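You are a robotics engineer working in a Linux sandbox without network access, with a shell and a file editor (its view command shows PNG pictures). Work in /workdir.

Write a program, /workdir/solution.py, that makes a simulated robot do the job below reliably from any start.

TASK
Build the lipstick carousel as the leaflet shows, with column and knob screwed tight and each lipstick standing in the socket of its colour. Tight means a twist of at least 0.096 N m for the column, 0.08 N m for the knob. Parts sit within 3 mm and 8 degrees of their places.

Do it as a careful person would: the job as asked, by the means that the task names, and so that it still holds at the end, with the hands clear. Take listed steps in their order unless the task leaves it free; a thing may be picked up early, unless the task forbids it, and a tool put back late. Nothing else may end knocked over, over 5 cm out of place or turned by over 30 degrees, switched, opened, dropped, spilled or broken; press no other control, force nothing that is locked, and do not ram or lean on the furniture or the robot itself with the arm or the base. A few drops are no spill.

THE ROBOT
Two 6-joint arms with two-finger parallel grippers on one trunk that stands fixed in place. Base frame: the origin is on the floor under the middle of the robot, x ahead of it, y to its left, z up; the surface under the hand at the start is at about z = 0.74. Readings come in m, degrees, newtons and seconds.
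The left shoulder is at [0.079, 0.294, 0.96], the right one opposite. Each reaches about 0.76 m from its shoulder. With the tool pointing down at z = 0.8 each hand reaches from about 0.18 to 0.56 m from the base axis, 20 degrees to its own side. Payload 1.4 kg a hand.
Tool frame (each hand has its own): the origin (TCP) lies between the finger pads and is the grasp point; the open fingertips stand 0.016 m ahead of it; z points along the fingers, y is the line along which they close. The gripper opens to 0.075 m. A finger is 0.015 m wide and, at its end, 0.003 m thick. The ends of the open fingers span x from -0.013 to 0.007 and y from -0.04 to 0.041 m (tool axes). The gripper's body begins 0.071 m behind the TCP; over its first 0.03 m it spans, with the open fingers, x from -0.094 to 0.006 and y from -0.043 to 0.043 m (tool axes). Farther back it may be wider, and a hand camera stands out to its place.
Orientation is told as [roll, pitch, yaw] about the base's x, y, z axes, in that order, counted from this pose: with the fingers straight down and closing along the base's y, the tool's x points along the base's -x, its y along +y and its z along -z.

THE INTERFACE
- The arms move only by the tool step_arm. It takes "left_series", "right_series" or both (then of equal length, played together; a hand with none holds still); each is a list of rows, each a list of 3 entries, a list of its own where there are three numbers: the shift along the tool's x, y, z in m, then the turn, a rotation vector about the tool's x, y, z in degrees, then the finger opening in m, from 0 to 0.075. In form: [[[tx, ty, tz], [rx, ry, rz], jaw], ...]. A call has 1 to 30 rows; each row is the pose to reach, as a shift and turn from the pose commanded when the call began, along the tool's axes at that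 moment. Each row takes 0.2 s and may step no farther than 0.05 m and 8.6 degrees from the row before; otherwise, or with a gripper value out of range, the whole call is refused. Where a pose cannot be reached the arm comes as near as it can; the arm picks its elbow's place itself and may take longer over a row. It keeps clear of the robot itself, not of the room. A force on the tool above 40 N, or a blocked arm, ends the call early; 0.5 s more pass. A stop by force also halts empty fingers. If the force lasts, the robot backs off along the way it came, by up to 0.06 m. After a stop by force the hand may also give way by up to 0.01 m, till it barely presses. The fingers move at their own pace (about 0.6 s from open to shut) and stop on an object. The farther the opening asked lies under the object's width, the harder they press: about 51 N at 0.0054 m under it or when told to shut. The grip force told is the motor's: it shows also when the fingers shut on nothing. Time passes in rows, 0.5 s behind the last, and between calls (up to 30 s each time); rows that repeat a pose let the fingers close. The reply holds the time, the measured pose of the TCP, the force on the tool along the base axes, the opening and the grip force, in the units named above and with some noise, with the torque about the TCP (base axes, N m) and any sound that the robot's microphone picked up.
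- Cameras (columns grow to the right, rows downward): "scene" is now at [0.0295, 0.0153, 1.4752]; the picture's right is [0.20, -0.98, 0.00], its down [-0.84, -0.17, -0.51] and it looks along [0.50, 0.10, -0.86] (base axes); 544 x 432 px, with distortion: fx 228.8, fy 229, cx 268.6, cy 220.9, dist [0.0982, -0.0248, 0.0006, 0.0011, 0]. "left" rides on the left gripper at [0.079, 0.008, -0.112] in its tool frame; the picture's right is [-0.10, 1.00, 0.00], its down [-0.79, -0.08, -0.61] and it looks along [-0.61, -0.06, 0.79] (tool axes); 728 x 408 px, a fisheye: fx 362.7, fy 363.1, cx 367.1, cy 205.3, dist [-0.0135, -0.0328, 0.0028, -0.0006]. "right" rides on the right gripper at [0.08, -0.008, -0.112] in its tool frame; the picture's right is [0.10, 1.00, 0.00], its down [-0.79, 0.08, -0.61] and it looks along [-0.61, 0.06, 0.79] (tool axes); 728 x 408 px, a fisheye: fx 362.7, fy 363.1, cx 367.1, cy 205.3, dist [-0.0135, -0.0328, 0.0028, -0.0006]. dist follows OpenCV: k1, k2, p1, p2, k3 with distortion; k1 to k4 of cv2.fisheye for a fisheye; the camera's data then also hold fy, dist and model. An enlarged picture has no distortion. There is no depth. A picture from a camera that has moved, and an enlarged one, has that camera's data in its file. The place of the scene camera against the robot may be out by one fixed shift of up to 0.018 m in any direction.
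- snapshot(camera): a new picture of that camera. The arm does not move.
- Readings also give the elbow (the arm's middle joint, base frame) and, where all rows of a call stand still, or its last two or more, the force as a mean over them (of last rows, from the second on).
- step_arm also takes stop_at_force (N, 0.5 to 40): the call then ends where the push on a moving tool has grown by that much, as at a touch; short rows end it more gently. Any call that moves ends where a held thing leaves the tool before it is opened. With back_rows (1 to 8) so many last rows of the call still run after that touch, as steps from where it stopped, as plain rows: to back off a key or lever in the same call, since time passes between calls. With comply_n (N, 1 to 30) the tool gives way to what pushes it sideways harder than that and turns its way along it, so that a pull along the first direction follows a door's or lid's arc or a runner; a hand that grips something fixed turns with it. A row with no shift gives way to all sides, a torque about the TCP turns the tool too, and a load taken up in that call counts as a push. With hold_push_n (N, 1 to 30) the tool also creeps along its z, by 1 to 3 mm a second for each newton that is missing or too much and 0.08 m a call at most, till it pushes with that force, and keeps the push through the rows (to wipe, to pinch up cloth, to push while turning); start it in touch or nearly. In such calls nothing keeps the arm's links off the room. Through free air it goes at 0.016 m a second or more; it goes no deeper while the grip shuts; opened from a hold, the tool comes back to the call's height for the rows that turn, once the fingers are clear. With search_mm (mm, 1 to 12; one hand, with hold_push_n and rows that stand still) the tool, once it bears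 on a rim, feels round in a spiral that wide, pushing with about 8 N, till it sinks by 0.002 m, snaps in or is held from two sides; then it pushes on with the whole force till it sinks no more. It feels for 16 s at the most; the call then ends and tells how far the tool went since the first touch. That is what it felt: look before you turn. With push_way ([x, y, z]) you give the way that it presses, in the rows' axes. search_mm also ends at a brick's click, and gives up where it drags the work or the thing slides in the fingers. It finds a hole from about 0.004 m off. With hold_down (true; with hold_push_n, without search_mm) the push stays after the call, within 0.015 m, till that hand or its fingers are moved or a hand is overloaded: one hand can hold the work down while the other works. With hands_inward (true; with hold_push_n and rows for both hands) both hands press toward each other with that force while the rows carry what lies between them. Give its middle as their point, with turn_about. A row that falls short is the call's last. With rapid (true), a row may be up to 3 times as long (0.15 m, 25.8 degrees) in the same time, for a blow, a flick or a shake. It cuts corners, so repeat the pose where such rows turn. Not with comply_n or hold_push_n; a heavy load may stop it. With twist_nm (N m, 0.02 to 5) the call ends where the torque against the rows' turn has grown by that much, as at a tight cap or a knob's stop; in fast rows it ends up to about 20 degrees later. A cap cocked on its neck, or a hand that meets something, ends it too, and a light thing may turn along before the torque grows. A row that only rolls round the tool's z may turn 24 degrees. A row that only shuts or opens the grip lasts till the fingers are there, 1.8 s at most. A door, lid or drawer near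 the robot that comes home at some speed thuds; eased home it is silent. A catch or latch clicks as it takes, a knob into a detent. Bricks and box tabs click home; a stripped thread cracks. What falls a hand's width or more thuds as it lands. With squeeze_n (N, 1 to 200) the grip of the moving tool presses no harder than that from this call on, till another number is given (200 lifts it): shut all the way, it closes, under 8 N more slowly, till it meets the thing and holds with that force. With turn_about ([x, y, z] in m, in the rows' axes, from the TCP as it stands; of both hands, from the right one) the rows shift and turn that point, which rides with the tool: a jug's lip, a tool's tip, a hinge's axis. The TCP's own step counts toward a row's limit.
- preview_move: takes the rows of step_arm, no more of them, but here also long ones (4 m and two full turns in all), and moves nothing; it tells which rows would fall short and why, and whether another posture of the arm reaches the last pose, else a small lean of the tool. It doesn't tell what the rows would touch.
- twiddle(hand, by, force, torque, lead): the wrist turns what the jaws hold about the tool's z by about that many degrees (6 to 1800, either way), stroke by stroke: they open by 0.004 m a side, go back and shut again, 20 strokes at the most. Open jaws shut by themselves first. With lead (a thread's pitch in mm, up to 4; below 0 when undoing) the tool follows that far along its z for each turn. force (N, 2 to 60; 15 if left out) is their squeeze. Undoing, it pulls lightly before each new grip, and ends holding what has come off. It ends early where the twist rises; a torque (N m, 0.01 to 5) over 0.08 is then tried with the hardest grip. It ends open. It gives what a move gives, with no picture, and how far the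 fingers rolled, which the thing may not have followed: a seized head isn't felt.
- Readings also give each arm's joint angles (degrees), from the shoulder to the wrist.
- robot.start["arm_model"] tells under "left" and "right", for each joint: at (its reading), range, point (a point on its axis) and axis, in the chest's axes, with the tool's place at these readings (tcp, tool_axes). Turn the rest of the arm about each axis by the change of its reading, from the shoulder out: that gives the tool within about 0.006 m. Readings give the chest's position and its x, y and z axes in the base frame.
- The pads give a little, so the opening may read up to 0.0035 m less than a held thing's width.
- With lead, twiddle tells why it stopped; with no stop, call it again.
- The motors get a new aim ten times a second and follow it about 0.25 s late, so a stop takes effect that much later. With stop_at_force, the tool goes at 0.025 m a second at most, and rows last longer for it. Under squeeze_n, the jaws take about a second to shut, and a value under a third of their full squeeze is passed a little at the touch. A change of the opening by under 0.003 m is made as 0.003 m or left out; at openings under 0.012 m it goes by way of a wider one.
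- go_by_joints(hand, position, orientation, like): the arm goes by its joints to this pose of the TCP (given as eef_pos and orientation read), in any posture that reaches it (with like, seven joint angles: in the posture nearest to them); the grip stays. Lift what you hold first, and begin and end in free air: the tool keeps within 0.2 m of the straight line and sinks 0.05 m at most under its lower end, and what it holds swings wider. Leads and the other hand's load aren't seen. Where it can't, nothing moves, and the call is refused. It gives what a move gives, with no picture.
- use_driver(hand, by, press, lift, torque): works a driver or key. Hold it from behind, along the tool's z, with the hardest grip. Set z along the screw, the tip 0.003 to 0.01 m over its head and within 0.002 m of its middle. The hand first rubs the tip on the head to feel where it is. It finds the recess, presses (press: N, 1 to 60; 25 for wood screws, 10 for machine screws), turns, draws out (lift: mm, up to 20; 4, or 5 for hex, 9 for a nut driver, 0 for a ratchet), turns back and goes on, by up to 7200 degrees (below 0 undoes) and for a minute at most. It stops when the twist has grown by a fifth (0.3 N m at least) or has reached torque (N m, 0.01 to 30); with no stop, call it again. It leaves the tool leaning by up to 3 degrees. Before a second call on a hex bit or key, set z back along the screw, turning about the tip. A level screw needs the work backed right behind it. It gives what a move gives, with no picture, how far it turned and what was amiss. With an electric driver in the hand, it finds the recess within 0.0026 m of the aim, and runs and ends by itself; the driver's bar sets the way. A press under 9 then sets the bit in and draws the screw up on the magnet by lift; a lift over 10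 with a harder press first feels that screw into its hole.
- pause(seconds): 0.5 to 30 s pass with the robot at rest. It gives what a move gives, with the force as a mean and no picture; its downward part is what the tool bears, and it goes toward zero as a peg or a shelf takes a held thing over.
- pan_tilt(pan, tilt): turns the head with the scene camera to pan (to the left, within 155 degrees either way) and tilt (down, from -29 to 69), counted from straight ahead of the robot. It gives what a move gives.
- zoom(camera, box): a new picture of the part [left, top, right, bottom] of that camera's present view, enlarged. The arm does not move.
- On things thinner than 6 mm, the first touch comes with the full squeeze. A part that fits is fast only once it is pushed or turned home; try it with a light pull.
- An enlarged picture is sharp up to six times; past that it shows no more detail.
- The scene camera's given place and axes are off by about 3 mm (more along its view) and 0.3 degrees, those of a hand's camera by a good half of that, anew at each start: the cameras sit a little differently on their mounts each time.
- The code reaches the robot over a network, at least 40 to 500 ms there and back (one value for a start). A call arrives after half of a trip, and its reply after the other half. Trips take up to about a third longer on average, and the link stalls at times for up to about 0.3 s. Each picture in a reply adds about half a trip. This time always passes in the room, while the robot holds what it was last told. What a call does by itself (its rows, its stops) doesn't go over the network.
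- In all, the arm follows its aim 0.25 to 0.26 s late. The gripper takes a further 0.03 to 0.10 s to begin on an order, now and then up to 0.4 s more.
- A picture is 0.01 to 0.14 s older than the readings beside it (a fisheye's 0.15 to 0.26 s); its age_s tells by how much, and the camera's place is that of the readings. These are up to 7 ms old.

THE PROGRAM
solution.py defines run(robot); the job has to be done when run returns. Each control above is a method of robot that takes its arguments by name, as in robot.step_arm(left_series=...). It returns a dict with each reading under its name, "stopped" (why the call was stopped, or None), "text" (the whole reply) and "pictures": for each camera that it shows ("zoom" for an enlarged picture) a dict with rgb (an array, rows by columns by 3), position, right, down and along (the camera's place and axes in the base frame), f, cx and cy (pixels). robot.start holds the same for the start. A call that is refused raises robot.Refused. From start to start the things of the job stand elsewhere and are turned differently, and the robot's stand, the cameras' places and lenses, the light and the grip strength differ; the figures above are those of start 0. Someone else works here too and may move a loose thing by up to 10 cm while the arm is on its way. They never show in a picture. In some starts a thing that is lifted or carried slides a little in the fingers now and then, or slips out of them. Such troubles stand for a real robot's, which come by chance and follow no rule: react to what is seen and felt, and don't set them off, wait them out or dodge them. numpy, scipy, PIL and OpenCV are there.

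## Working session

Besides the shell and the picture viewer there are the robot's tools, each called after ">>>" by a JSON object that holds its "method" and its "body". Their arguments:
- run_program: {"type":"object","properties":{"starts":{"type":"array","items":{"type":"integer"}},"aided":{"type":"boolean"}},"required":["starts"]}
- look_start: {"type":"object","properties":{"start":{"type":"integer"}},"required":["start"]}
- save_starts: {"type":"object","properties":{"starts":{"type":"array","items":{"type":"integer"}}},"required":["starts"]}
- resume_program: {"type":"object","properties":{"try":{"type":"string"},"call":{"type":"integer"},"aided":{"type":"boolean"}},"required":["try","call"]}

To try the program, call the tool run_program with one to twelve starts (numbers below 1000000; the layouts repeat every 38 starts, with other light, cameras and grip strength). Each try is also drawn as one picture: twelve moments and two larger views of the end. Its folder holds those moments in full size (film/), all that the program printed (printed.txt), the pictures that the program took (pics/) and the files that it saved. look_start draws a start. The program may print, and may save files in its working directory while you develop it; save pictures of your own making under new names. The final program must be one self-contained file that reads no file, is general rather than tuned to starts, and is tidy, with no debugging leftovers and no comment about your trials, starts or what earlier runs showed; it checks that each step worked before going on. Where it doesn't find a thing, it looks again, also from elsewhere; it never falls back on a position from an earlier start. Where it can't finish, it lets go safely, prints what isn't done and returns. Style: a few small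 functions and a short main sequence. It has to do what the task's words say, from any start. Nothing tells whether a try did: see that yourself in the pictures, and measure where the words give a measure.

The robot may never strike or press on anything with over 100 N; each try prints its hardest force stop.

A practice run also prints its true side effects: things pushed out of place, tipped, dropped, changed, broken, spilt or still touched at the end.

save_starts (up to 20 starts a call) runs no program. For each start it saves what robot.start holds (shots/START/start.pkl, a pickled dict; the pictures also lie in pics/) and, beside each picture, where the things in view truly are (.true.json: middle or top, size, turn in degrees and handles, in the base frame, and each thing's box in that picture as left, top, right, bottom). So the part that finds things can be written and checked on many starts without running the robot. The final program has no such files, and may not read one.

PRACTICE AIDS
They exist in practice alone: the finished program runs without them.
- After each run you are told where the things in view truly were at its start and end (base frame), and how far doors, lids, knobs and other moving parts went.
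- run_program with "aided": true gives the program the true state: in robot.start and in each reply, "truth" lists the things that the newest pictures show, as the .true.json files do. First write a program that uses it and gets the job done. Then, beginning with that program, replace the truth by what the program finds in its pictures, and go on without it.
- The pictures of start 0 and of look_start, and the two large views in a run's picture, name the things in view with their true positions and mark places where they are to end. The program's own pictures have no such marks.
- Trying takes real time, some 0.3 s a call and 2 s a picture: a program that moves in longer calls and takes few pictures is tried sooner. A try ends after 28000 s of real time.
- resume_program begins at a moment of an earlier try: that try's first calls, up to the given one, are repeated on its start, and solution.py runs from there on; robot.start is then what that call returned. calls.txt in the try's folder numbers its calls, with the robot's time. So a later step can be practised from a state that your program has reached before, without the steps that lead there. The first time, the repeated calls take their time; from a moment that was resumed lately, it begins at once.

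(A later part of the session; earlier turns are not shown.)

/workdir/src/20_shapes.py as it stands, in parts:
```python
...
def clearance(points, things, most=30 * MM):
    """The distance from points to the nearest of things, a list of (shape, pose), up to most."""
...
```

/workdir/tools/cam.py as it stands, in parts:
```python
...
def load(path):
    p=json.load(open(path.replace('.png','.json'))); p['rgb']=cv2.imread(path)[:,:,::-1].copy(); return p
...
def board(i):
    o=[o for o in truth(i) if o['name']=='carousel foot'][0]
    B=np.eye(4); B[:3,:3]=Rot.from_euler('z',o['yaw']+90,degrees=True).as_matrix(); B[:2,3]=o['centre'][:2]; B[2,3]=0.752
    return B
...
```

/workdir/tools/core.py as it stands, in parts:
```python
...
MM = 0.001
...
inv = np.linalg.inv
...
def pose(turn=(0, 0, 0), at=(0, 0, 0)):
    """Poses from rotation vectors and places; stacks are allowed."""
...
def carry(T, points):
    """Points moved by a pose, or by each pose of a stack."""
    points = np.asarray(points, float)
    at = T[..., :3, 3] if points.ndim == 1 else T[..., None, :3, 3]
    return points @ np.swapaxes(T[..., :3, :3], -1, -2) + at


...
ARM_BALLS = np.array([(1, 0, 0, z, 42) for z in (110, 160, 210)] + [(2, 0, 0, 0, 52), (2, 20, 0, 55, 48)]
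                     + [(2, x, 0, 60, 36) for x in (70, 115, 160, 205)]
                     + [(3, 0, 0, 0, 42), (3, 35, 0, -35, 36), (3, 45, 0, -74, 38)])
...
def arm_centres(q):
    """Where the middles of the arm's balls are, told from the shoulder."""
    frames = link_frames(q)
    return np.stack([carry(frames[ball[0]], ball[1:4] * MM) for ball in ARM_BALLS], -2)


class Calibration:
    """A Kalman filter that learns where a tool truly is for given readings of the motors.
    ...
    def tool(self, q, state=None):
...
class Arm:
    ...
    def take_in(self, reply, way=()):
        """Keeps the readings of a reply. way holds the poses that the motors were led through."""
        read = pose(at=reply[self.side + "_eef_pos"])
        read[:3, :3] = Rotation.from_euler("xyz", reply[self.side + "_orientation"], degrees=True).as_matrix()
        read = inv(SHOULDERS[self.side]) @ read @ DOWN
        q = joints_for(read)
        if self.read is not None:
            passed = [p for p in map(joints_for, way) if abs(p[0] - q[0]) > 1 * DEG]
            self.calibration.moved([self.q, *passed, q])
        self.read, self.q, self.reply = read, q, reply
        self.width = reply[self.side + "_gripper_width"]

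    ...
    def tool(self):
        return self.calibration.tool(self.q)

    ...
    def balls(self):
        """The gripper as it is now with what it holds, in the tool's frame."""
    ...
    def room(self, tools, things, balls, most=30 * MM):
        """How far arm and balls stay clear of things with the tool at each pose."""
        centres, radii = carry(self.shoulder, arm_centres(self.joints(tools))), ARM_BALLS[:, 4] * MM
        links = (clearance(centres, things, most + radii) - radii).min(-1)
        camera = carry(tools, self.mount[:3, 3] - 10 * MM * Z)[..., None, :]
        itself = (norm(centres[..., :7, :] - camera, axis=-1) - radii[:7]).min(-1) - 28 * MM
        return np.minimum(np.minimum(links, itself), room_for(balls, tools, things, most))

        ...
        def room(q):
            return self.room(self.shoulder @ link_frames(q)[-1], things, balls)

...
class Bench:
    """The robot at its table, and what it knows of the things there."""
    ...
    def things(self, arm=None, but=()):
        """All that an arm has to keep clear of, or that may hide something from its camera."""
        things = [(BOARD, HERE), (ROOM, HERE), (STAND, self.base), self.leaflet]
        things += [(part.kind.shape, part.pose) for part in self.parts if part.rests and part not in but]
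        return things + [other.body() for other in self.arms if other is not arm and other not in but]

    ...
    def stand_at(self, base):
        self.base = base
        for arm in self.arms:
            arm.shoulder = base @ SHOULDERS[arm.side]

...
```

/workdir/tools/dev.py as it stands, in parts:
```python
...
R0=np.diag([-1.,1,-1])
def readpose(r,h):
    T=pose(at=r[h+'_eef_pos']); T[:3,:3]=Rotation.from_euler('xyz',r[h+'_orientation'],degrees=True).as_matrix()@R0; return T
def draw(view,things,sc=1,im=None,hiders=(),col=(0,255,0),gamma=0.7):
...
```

>>> {"method": "run_program", "body": {"starts": [0,7]}}

```text
start 0: the program crashed; ended at 27 s after 13 calls; force stops 0; side effects: none; picture: runs/008_start0/film.png
truly, at the start (base frame, m): bearing ring middle [0.535, 0.135, 0.754], turned -80.0 degrees; lower tier middle [0.428, 0.431, 0.767], turned -25.0 degrees; divider middle [0.478, 0.268, 0.782], turned 0.0 degrees; divider middle [0.478, 0.238, 0.782], turned 0.0 degrees; divider middle [0.478, 0.208, 0.782], turned 0.0 degrees; divider middle [0.478, 0.178, 0.782], turned 0.0 degrees; upper tier middle [0.515, -0.241, 0.764], turned 117.0 degrees; lipstick middle [0.377, -0.006, 0.788], turned -14.0 degrees; lipstick middle [0.571, 0.204, 0.75], turned -91.0 degrees; lipstick middle [0.349, -0.188, 0.788], turned 6.0 degrees; lipstick middle [0.412, 0.291, 0.788], turned -166.0 degrees; lipstick middle [0.576, -0.066, 0.75], turned -92.0 degrees; column middle [0.389, 0.181, 0.764], turned 48.0 degrees; knob middle [0.359, -0.072, 0.766], turned 25.0 degrees; carousel foot middle [0.43, 0.09, 0.785], turned -90.0 degrees; carousel board middle [0.43, 0.09, 0.752], turned -90.0 degrees
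truly, at the end (base frame, m): bearing ring middle [0.535, 0.135, 0.754], turned -80.0 degrees; lower tier middle [0.428, 0.431, 0.767], turned -25.0 degrees; divider middle [0.478, 0.268, 0.782], turned 0.0 degrees; divider middle [0.478, 0.238, 0.782], turned 0.0 degrees; divider middle [0.478, 0.208, 0.782], turned 0.0 degrees; divider middle [0.478, 0.178, 0.782], turned 0.0 degrees; upper tier middle [0.515, -0.241, 0.764], turned 117.0 degrees; lipstick middle [0.377, -0.006, 0.788], turned -14.0 degrees; lipstick middle [0.571, 0.204, 0.75], turned -91.0 degrees; lipstick middle [0.349, -0.188, 0.788], turned 6.0 degrees; lipstick middle [0.412, 0.291, 0.788], turned -166.0 degrees; lipstick middle [0.576, -0.066, 0.75], turned -92.0 degrees; column middle [0.389, 0.181, 0.764], turned 48.0 degrees; knob middle [0.359, -0.072, 0.766], turned 25.0 degrees; carousel foot middle [0.43, 0.09, 0.785], turned -90.0 degrees; carousel board middle [0.43, 0.09, 0.752], turned -90.0 degrees
Traceback (most recent call last):
  File "solution.py", line 1087, in run
    bench=Bench(robot); log=dict(truth=robot.start.get('truth'),base=bench.base)
  File "solution.py", line 971, in __init__
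    self.find_own_place()
    ~~~~~~~~~~~~~~~~~~~^^
  File "solution.py", line 1013, in find_own_place
    self.calibrate(arm)
    ~~~~~~~~~~~~~~^^^^^
  File "solution.py", line 1021, in calibrate
    view = self.look_at(arm, [0, -0.04, 0], 0.33, self.views[-2:])
  File "solution.py", line 1079, in look_at
    self.travel(arm, tool)
    ~~~~~~~~~~~^^^^^^^^^^^
  File "solution.py", line 1036, in travel
    raise Trouble(f"no clear way for the {arm.side} arm")
<run_path>.Trouble: no clear way for the right arm

start 7: the program crashed; ended at 7 s after 3 calls; force stops 0; side effects: none; picture: runs/008_start7/film.png
truly, at the start (base frame, m): bearing ring middle [0.51, -0.06, 0.756], turned 95.0 degrees; lower tier middle [0.681, 0.074, 0.767], turned -24.0 degrees; divider middle [0.598, -0.078, 0.782], turned -45.0 degrees; divider middle [0.577, -0.099, 0.782], turned -45.0 degrees; divider middle [0.556, -0.12, 0.782], turned -45.0 degrees; divider middle [0.535, -0.141, 0.782], turned -45.0 degrees; upper tier middle [0.296, -0.476, 0.762], turned -22.0 degrees; lipstick middle [0.293, -0.295, 0.788], turned -118.0 degrees; lipstick middle [0.444, 0.029, 0.75], turned 45.0 degrees; lipstick middle [0.224, -0.377, 0.788], turned 153.0 degrees; lipstick middle [0.337, -0.211, 0.788], turned 149.0 degrees; lipstick middle [0.199, -0.194, 0.75], turned -133.0 degrees; column middle [0.271, -0.194, 0.764], turned -9.0 degrees; knob middle [0.466, -0.278, 0.766], turned 135.0 degrees; carousel foot middle [0.438, -0.17, 0.785], turned -135.0 degrees; carousel board middle [0.438, -0.17, 0.752], turned -135.0 degrees
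truly, at the end (base frame, m): bearing ring middle [0.51, -0.06, 0.756], turned 95.0 degrees; lower tier middle [0.681, 0.074, 0.767], turned -24.0 degrees; divider middle [0.598, -0.078, 0.782], turned -45.0 degrees; divider middle [0.577, -0.099, 0.782], turned -45.0 degrees; divider middle [0.556, -0.12, 0.782], turned -45.0 degrees; divider middle [0.535, -0.141, 0.782], turned -45.0 degrees; upper tier middle [0.296, -0.476, 0.762], turned -22.0 degrees; lipstick middle [0.293, -0.295, 0.788], turned -118.0 degrees; lipstick middle [0.444, 0.029, 0.75], turned 45.0 degrees; lipstick middle [0.224, -0.377, 0.788], turned 153.0 degrees; lipstick middle [0.337, -0.211, 0.788], turned 149.0 degrees; lipstick middle [0.199, -0.194, 0.75], turned -133.0 degrees; column middle [0.271, -0.194, 0.764], turned -9.0 degrees; knob middle [0.466, -0.278, 0.766], turned 135.0 degrees; carousel foot middle [0.438, -0.17, 0.785], turned -135.0 degrees; carousel board middle [0.438, -0.17, 0.752], turned -135.0 degrees
Traceback (most recent call last):
  File "solution.py", line 1087, in run
    bench=Bench(robot); log=dict(truth=robot.start.get('truth'),base=bench.base)
  File "solution.py", line 971, in __init__
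    self.find_own_place()
    ~~~~~~~~~~~~~~~~~~~^^
  File "solution.py", line 1013, in find_own_place
    self.calibrate(arm)
    ~~~~~~~~~~~~~~^^^^^
  File "solution.py", line 1021, in calibrate
    view = self.look_at(arm, [0, -0.04, 0], 0.33, self.views[-2:])
  File "solution.py", line 1079, in look_at
    self.travel(arm, tool)
    ~~~~~~~~~~~^^^^^^^^^^^
  File "solution.py", line 1036, in travel
    raise Trouble(f"no clear way for the {arm.side} arm")
<run_path>.Trouble: no clear way for the left arm
```

```bash
cd /workdir; export PYTHONPATH=$PYTHONPATH:/workdir/tools; cat > tools/mock.py <<'E'
from dev import *
class Mock:
    """Ideal kinematics, no pictures."""
    def __init__(s,st):
        s.start=pickle.load(open(f'/workdir/shots/{st}/start.pkl','rb')); s.T={h:readpose(s.start,h) for h in ('left','right')}; s.w={'left':.075,'right':.075}; s.t=0
    def reply(s):
        r=dict(stopped=None,clock=s.t,text='')
        for h,T in s.T.items():
            r[h+'_eef_pos']=T[:3,3].tolist(); r[h+'_orientation']=Rotation.from_matrix(T[:3,:3]@R0).as_euler('xyz',degrees=True).tolist(); r[h+'_gripper_width']=s.w[h]
        return r
    def step_arm(s,**kw):
        for h in s.T:
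            rows=kw.get(h+'_series')
            if rows:
                s.T[h]=s.T[h]@pose(np.radians(rows[-1][1]),rows[-1][0]); s.w[h]=rows[-1][2]; s.t+=0.2*len(rows)+0.8
        return s.reply()
def bench(st):
    b=Bench.__new__(Bench); b.find_own_place=lambda:None; b.__init__(Mock(st)); b.stand_at(inv(cam.board(st)))
    for a in b.arms: a.calibration=Calibration(a.shoulder)
    def look(arm):
        v=type('V',(),dict(place=arm.tool@arm.mount,located=True)); b.views=b.views[-23:]+[v]; return v
    b.look=look
    return b
E
cat > /tmp/t26.py <<'E'
from mock import *
b=bench(0)
for a in b.arms:
    th=b.things(a)+b.unknown
    print([round(float(a.room(a.tool[None],[t],a.balls())[0])*1000) for t in th], a.room(a.tool[None],[],a.balls()))
    c=carry(a.shoulder,arm_centres(a.q)); print(((clearance(c,[th[2]],0.2)-ARM_BALLS[:,4]*MM)*1000).round())
E
python3 /tmp/t26.py
```

```text
[30, 30, 18, 30, 30, 30] [0.03]
[ 18.  63. 110. 148. 152. 164. 164. 164. 164. 158. 164. 162.]
[30, 30, 18, 30, 30, 30] [0.03]
[ 18.  63. 110. 148. 152. 164. 164. 164. 164. 158. 164. 162.]
```

```bash
cd /workdir && ls . src tools runs && wc -l src/*
```

```text
.:
pics
runs
shots
solution.py
src
start0
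tools
view

runs:
002_start0
004_start3
005_start10
005_start16
006_start16
007_start11
008_start0
008_start7

src:
10_geometry.py
20_shapes.py
25_parts.py
30_vision.py
40_gripper.py
45_kinematics.py
50_arm.py
60_bench.py

tools:
__pycache__
ba.py
build.py
cam.py
core.py
dev.py
drive.py
kin.py
mock.py
mont.py
x_survey.py
  116 src/10_geometry.py
  143 src/20_shapes.py
   73 src/25_parts.py
  269 src/30_vision.py
   51 src/40_gripper.py
  108 src/45_kinematics.py
  181 src/50_arm.py
  126 src/60_bench.py
 1067 total
```

```bash
cd /workdir && cat src/10_geometry.py src/20_shapes.py src/25_parts.py
```

```text
"""Builds the lipstick carousel: ring, lower tier, dividers, column, upper tier, knob, lipsticks.

All places are 4x4 poses in the board's frame: the origin is where the post's axis meets the
board's top, x points away from the robot, z up. Lengths are in metres, angles in radians.
"""
import cv2
import numpy as np
from scipy import ndimage
from scipy.sparse.csgraph import dijkstra
from scipy.spatial.distance import cdist
from scipy.spatial.transform import Rotation

MM = 0.001
DEG = np.pi / 180
X, Y, Z = np.eye(3)
HERE = np.eye(4)
RANDOM = np.random.default_rng(0)
inv = np.linalg.inv
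norm = np.linalg.norm


# ---------------------------------------------------------------- poses

def unit(v):
    return v / (norm(v, axis=-1, keepdims=True) + 1e-12)


def pose(turn=(0, 0, 0), at=(0, 0, 0)):
    """Poses from rotation vectors and places; stacks are allowed."""
    turn, at = np.broadcast_arrays(np.asarray(turn, float), np.asarray(at, float))
    T = np.tile(np.eye(4), turn.shape[:-1] + (1, 1))
    T[..., :3, :3] = Rotation.from_rotvec(turn.reshape(-1, 3).copy()).as_matrix().reshape(turn.shape + (3,))
    T[..., :3, 3] = at
    return T


def shift(x=0.0, y=0.0, z=0.0):
    return pose(at=np.stack(np.broadcast_arrays(x, y, z), -1))


def spin(axis, angle):
    return pose(np.multiply.outer(angle, axis))


def frame(z, at, x=X):
    """The pose at a place with this z axis and its x axis as near to the given one as may be."""
    z = unit(np.asarray(z, float))
    y = np.cross(z, x)
    y = unit(y if norm(y) > 1e-3 else np.cross(z, Y + Z / 2))
    T = pose(at=at)
    T[:3, :3] = np.column_stack([np.cross(y, z), y, z])
    return T


def carry(T, points):
    """Points moved by a pose, or by each pose of a stack."""
    points = np.asarray(points, float)
    at = T[..., :3, 3] if points.ndim == 1 else T[..., None, :3, 3]
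    return points @ np.swapaxes(T[..., :3, :3], -1, -2) + at


def nudge(T, twist):
    """A pose turned about its own origin by twist[:3] and shifted by twist[3:], in outer axes."""
    twist = np.asarray(twist, float)
    out = pose(twist[..., :3]) @ T
    out[..., :3, 3] = T[..., :3, 3] + twist[..., 3:]
    return out


def gap(A, B):
    """The twist that nudges A onto B."""
    turn = B[..., :3, :3] @ np.swapaxes(A[..., :3, :3], -1, -2)
    turn = Rotation.from_matrix(turn.reshape(-1, 3, 3)).as_rotvec().reshape(turn.shape[:-1])
    return np.concatenate([turn, B[..., :3, 3] - A[..., :3, 3]], -1)


def between(A, B, step, turn=6 * DEG):
    """Poses on the straight way from A to B, at most a step or a turn apart; B is the last."""
    twist = gap(A, B)
    count = int(np.ceil(max(norm(twist[:3]) / turn, norm(twist[3:]) / step, 1)))
    return nudge(A, np.outer(np.arange(1, count + 1) / count, twist))


def spread(turn, move, axes=np.eye(3)):
    """The covariance of a twist, from standard deviations about and along the given axes."""
    both = np.kron(np.eye(2), axes)
    return both @ np.diag(np.r_[np.ones(3) * turn, np.ones(3) * move] ** 2) @ both.T


def repivot(offset):
    """Maps a twist about one point to the same motion told about a point this much farther on."""
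    A = np.eye(6)
    A[3:, :3] = np.cross(offset, np.eye(3))
    return A


def angle_between(a, b):
    return np.arccos(np.clip(unit(a) @ unit(b), -1, 1))


def wrap(angle, period=2 * np.pi):
    return (angle + period / 2) % period - period / 2


def grid(*axes):
    """All combinations of the given values, one in each row."""
    return np.stack(np.meshgrid(*axes, indexing="ij"), -1).reshape(-1, len(axes))


def circle(count):
    turn = np.arange(count) * 2 * np.pi / count
    return np.column_stack([np.cos(turn), np.sin(turn), 0 * turn])


class Trouble(Exception):
    """A step did not work out."""
# ---------------------------------------------------------------- shapes

class Shape:
    """A rigid thing: solids for clearance and hiding, and the edges by which pictures show it.

    The methods that build it take millimetres. Each edge names the colour on its inner side.
    """

    def __init__(self):
        self.tubes, self.boxes, self.balls = np.zeros((0, 6)), np.zeros((0, 6)), np.zeros((0, 4))
        self.rims, self.flanks, self.lines = [], [], []
        self.low, self.high = np.zeros(3), np.zeros(3)

    def reach_to(self, low, high):
        self.low, self.high = np.minimum(self.low, low), np.maximum(self.high, high)
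        return self

    def tube(self, outer, low, high, inner=None, at=(0, 0)):
        inner = -outer if inner is None else inner
        row = [*at, (outer + inner) / 2, (outer - inner) / 2, (high + low) / 2, (high - low) / 2]
        self.tubes = np.vstack([self.tubes, np.array(row) * MM])
        return self.reach_to(np.r_[np.subtract(at, outer), low] * MM, np.r_[np.add(at, outer), high] * MM)

    def box(self, low, high):
        low, high = np.minimum(low, high) * MM, np.maximum(low, high) * MM
        self.boxes = np.vstack([self.boxes, np.r_[high + low, high - low] / 2])
        return self.reach_to(low, high)

    def of_balls(self, balls):
        """Rows of x, y, z and radius, in metres."""
        self.balls = balls
        self.low, self.high = (balls[:, :3] - balls[:, 3:]).min(0), (balls[:, :3] + balls[:, 3:]).max(0)
        return self

    def rim(self, radius, height, colour, at=(0, 0), outline=False):
        """A level circle. With a radius below 0 it rims a hole; outline keeps only the far side
        (1) or the near side (-1)."""
        self.rims.append((np.r_[at, height] * MM, radius * MM, colour, outline))
        return self

    def flank(self, start, end, radius, colour, side=None):
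        """The two sides of a round bar as the eye sees them, or only the one toward side."""
        self.flanks.append((np.array(start) * MM, np.array(end) * MM, radius * MM, colour, side))
        return self

    def line(self, start, end, out, colour):
        self.lines.append((np.array(start) * MM, np.array(end) * MM, np.array(out, float), colour))
        return self

    def bar(self, radius, low, high, colour, bevel=0.8):
        """An upright round bar with its whole outline."""
        self.tube(radius, low, high).flank((0, 0, low + 2), (0, 0, high - 2), radius, colour)
        return self.rim(radius, low + bevel, colour, outline=-1).rim(radius, high - bevel, colour, outline=1)

    def distance(self, points):
        """How far points in the shape's own frame lie outside it."""
        p = points.astype(np.float32)[..., None, :]
        best = np.full(points.shape[:-1], 9.0, np.float32)
        if len(self.tubes):
            x, y, middle, wall, level, height = self.tubes.T.astype(np.float32)
            a = np.abs(np.hypot(p[..., 0] - x, p[..., 1] - y) - middle) - wall
            b = np.abs(p[..., 2] - level) - height
            best = np.where((a > 0) & (b > 0), np.hypot(a, b), np.maximum(a, b)).min(-1)
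        if len(self.boxes):
            boxes = self.boxes.astype(np.float32)
            a, b, c = (np.abs(p[..., i] - boxes[:, i]) - boxes[:, i + 3] for i in range(3))
            out = np.sqrt(np.maximum(a, 0) ** 2 + np.maximum(b, 0) ** 2 + np.maximum(c, 0) ** 2)
            best = np.minimum(best, (out + np.minimum(np.maximum(np.maximum(a, b), c), 0)).min(-1))
        if len(self.balls):
            best = np.minimum(best, (cdist(points, self.balls[:, :3]) - self.balls[:, 3]).min(-1))
        return best

    def skin(self):
        """Points on the outside, as balls of no size."""
        points = []
        for x, y, middle, wall, level, height in self.tubes:
            round_it = (middle + wall) * circle(int(8 + (middle + wall) / (2.5 * MM))) + [x, y, level]
            points += [round_it + z * Z for z in np.linspace(-height, height, 2 + int(height / (8 * MM)))]
        for box in self.boxes:
            points.append(box[:3] + grid(*(np.linspace(-a, a, 2 + int(a / (8 * MM))) for a in box[3:])))
        return np.pad(np.vstack(points), ((0, 0), (0, 1)))

    def edges(self, eye, pitch):
        """Points on the edges, about pitch apart, with directions along and out, and colours."""
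        found = []

        def stretch(start, end, out, colour):
            count = int(np.clip(norm(end - start) / pitch, 3, 110))
            points = start + np.outer((np.arange(count) + 0.5) / count, end - start)
            found.append((points, np.tile(unit(end - start), (count, 1)), np.tile(out, (count, 1)), colour))

        for middle, radius, colour, outline in self.rims:
            out = circle(int(np.clip(2 * np.pi * abs(radius) / pitch, 12, 140)))
            if outline:
                facing = ((eye - middle - radius * out) * out).sum(1) > 0
                out = out[facing == (outline * (eye[2] - middle[2]) < 0)]
            found.append((middle + abs(radius) * out, np.cross(Z, out), np.sign(radius) * out, colour))
        for start, end, radius, colour, side in self.flanks:
            along = unit(end - start)
            toward = eye - start - ((eye - start) @ along) * along
            cos = radius / max(norm(toward), radius)
            if cos < 1:
                for sign in (-1, 1):
                    out = cos * unit(toward) + sign * np.sqrt(1 - cos ** 2) * np.cross(along, unit(toward))
                    if side is None or min(out @ np.transpose(side)) > 0:
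                        stretch(start + radius * out, end + radius * out, out, colour)
        for line in self.lines:
            stretch(*line)
        colours = np.concatenate([np.full(len(edge[0]), edge[3], object) for edge in found])
        return *(np.vstack([edge[i] for edge in found]) for i in range(3)), colours


def clearance(points, things, most=30 * MM):
    """The distance from points to the nearest of things, a list of (shape, pose), up to most."""
    flat = points.reshape(-1, 3).astype(np.float32)
    best = np.broadcast_to(most, points.shape[:-1]).astype(np.float32).reshape(-1)
    columns = np.ascontiguousarray(flat.T)
    for shape, T in things:
        corners = carry(T, grid(*zip(shape.low, shape.high))).astype(np.float32)
        near = np.ones(len(flat), bool)
        for values, low, high in zip(columns, corners.min(0), corners.max(0)):
            near &= (values + best > low) & (values - best < high)
        if near.any():
            best[near] = np.minimum(best[near], shape.distance((flat[near] - T[:3, 3]) @ T[:3, :3]))
    return best.reshape(points.shape[:-1])


def room_for(balls, poses, things, most=30 * MM):
    """For each pose of a set of balls, how far the set stays clear of things."""
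    return (clearance(carry(poses, balls[:, :3]), things, most + balls[:, 3]) - balls[:, 3]).min(-1)


def in_sight(eye, points, things):
    """Which of the points the eye can see past things."""
    way = unit(eye - points)
    seen, gone = np.ones(len(points), bool), np.full(len(points), 1.5 * MM)
    active = np.arange(len(points))
    for _ in range(30):
        free = clearance(points[active] + gone[active, None] * way[active], things)
        seen[active[free < 0]] = False
        gone[active] += np.maximum(free, 0.7 * MM + gone[active] / 12)
        active = active[(free >= 0) & (gone[active] < 0.12)]
    return seen
# ---------------------------------------------------------------- the kit, in millimetres

TABLE = -12 * MM
HOLDERS = [(66, -108), (66, -160), (66, -212), (8, -108), (8, -160)]
PEGS = [(-62, -108), (-62, -190)]
RACK = [(48, 88), (48, 118), (48, 148), (48, 178)]


def make_board():
    """The board with all that is fixed to it: foot, post, holders, pegs and rack."""
    s = Shape().box((-99.3, -389.3, -12), (99.3, 389.3, 0))
    for sign in (-1, 1):
        for level, way in ((-1, Z), (-9, -Z)):
            s.flank((sign * 98.6, -385, level), (sign * 98.6, 385, level), 1, "board", [sign * X, way])
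            s.flank((-95, sign * 388.5, level), (95, sign * 388.5, level), 1, "board", [sign * Y, way])
    s.tube(59.8, 0, 13.7).rim(59.8, 14, "bright", outline=1).rim(60.1, 13.7, "bright", outline=-1).tube(5, 12, 66)
    for at in HOLDERS:
        s.tube(14.8, 0, 7.5, 10.8, at).rim(14.8, 7.8, "bright", at).rim(-10.75, 7.9, "bright", at)
    for at in PEGS:
        s.tube(4.5, 0, 8, at=at).rim(4.5, 8.3, "bright", at)
    for x, y in RACK:
        for sign in (-1, 1):
            s.box((x - 20, y + sign * 2, 0), (x + 20, y + sign * 5, 12))
    return s


BOARD = make_board()
ROOM = (Shape().box((-235, -600, -200), (600, 600, -12)).box((-900, -800, -200), (800, -585, 900))
        .box((-900, 660, -200), (800, 800, 900)).box((570, -800, -200), (800, 800, 900)))
STAND = (Shape().box((-80, -420, 700), (165, 420, 895)).tube(35, 890, 1600, at=(-35, 0))
         .tube(45, 890, 1000, at=(60, 300)).tube(45, 890, 1000, at=(60, -300)))


def make_ring():
    s = Shape().tube(23.9, 0, 7.7, 5.8)
    for level in (0.5, 7.5):
        s.rim(23.9, level, "any", outline=1 if level > 4 else -1)
    return s.rim(-5.6, 7.6, "bright")


def make_lower_tier():
    s = Shape().tube(77.5, 0, 5, 5.6).tube(77, 0, 19.6, 74.8).tube(13.8, 0, 29.3, 5.6)
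    s.rim(77.2, 19.9, "bright").rim(-74.3, 19.9, "bright").rim(78.1, 2, "bright", outline=-1)
    s.rim(13.9, 29.4, "bright").rim(-5.4, 29.5, "bright")
    for way in circle(4):
        for side in np.outer((-1, 1), np.cross(Z, way)):
            s.box(16.5 * way + 2 * side, 71.5 * way + 4.8 * side + 14.6 * Z)
            for off, out in ((1.85, -side), (5, side)):
                s.line(22 * way + off * side + 14.9 * Z, 66 * way + off * side + 14.9 * Z, out, "bright")
    return s


SOCKETS = 42 * circle(5)[:, :2]


def make_upper_tier():
    s = Shape().tube(57.8, 0, 4.5, 5.6).tube(12.3, 0, 23.5, 5.6)
    s.rim(58, 4.7, "bright", outline=1).rim(58, 3.5, "bright", outline=-1)
    s.rim(12.4, 23.6, "any").rim(-5.4, 23.6, "bright")
    for at in SOCKETS:
        s.tube(13.4, 0, 21.3, 10.8, at)
        for side, level in ((1, 21.6), (-1, 19.5)):
            s.rim(13.7, level, "vivid", at, side).rim(-10.2, level, "vivid", at, side)
    return s


def make_divider():
    s = Shape().box((-25, -1.5, 0), (25, 1.5, 60))
    for y in (-1.5, 1.5):
        s.line((-22, y, 60), (22, y, 60), Z + Y * y, "any")
        for sign in (-1, 1):
            s.line((sign * 25, y, 14), (sign * 25, y, 57), sign * X + Y * y, "any")
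    return s
```

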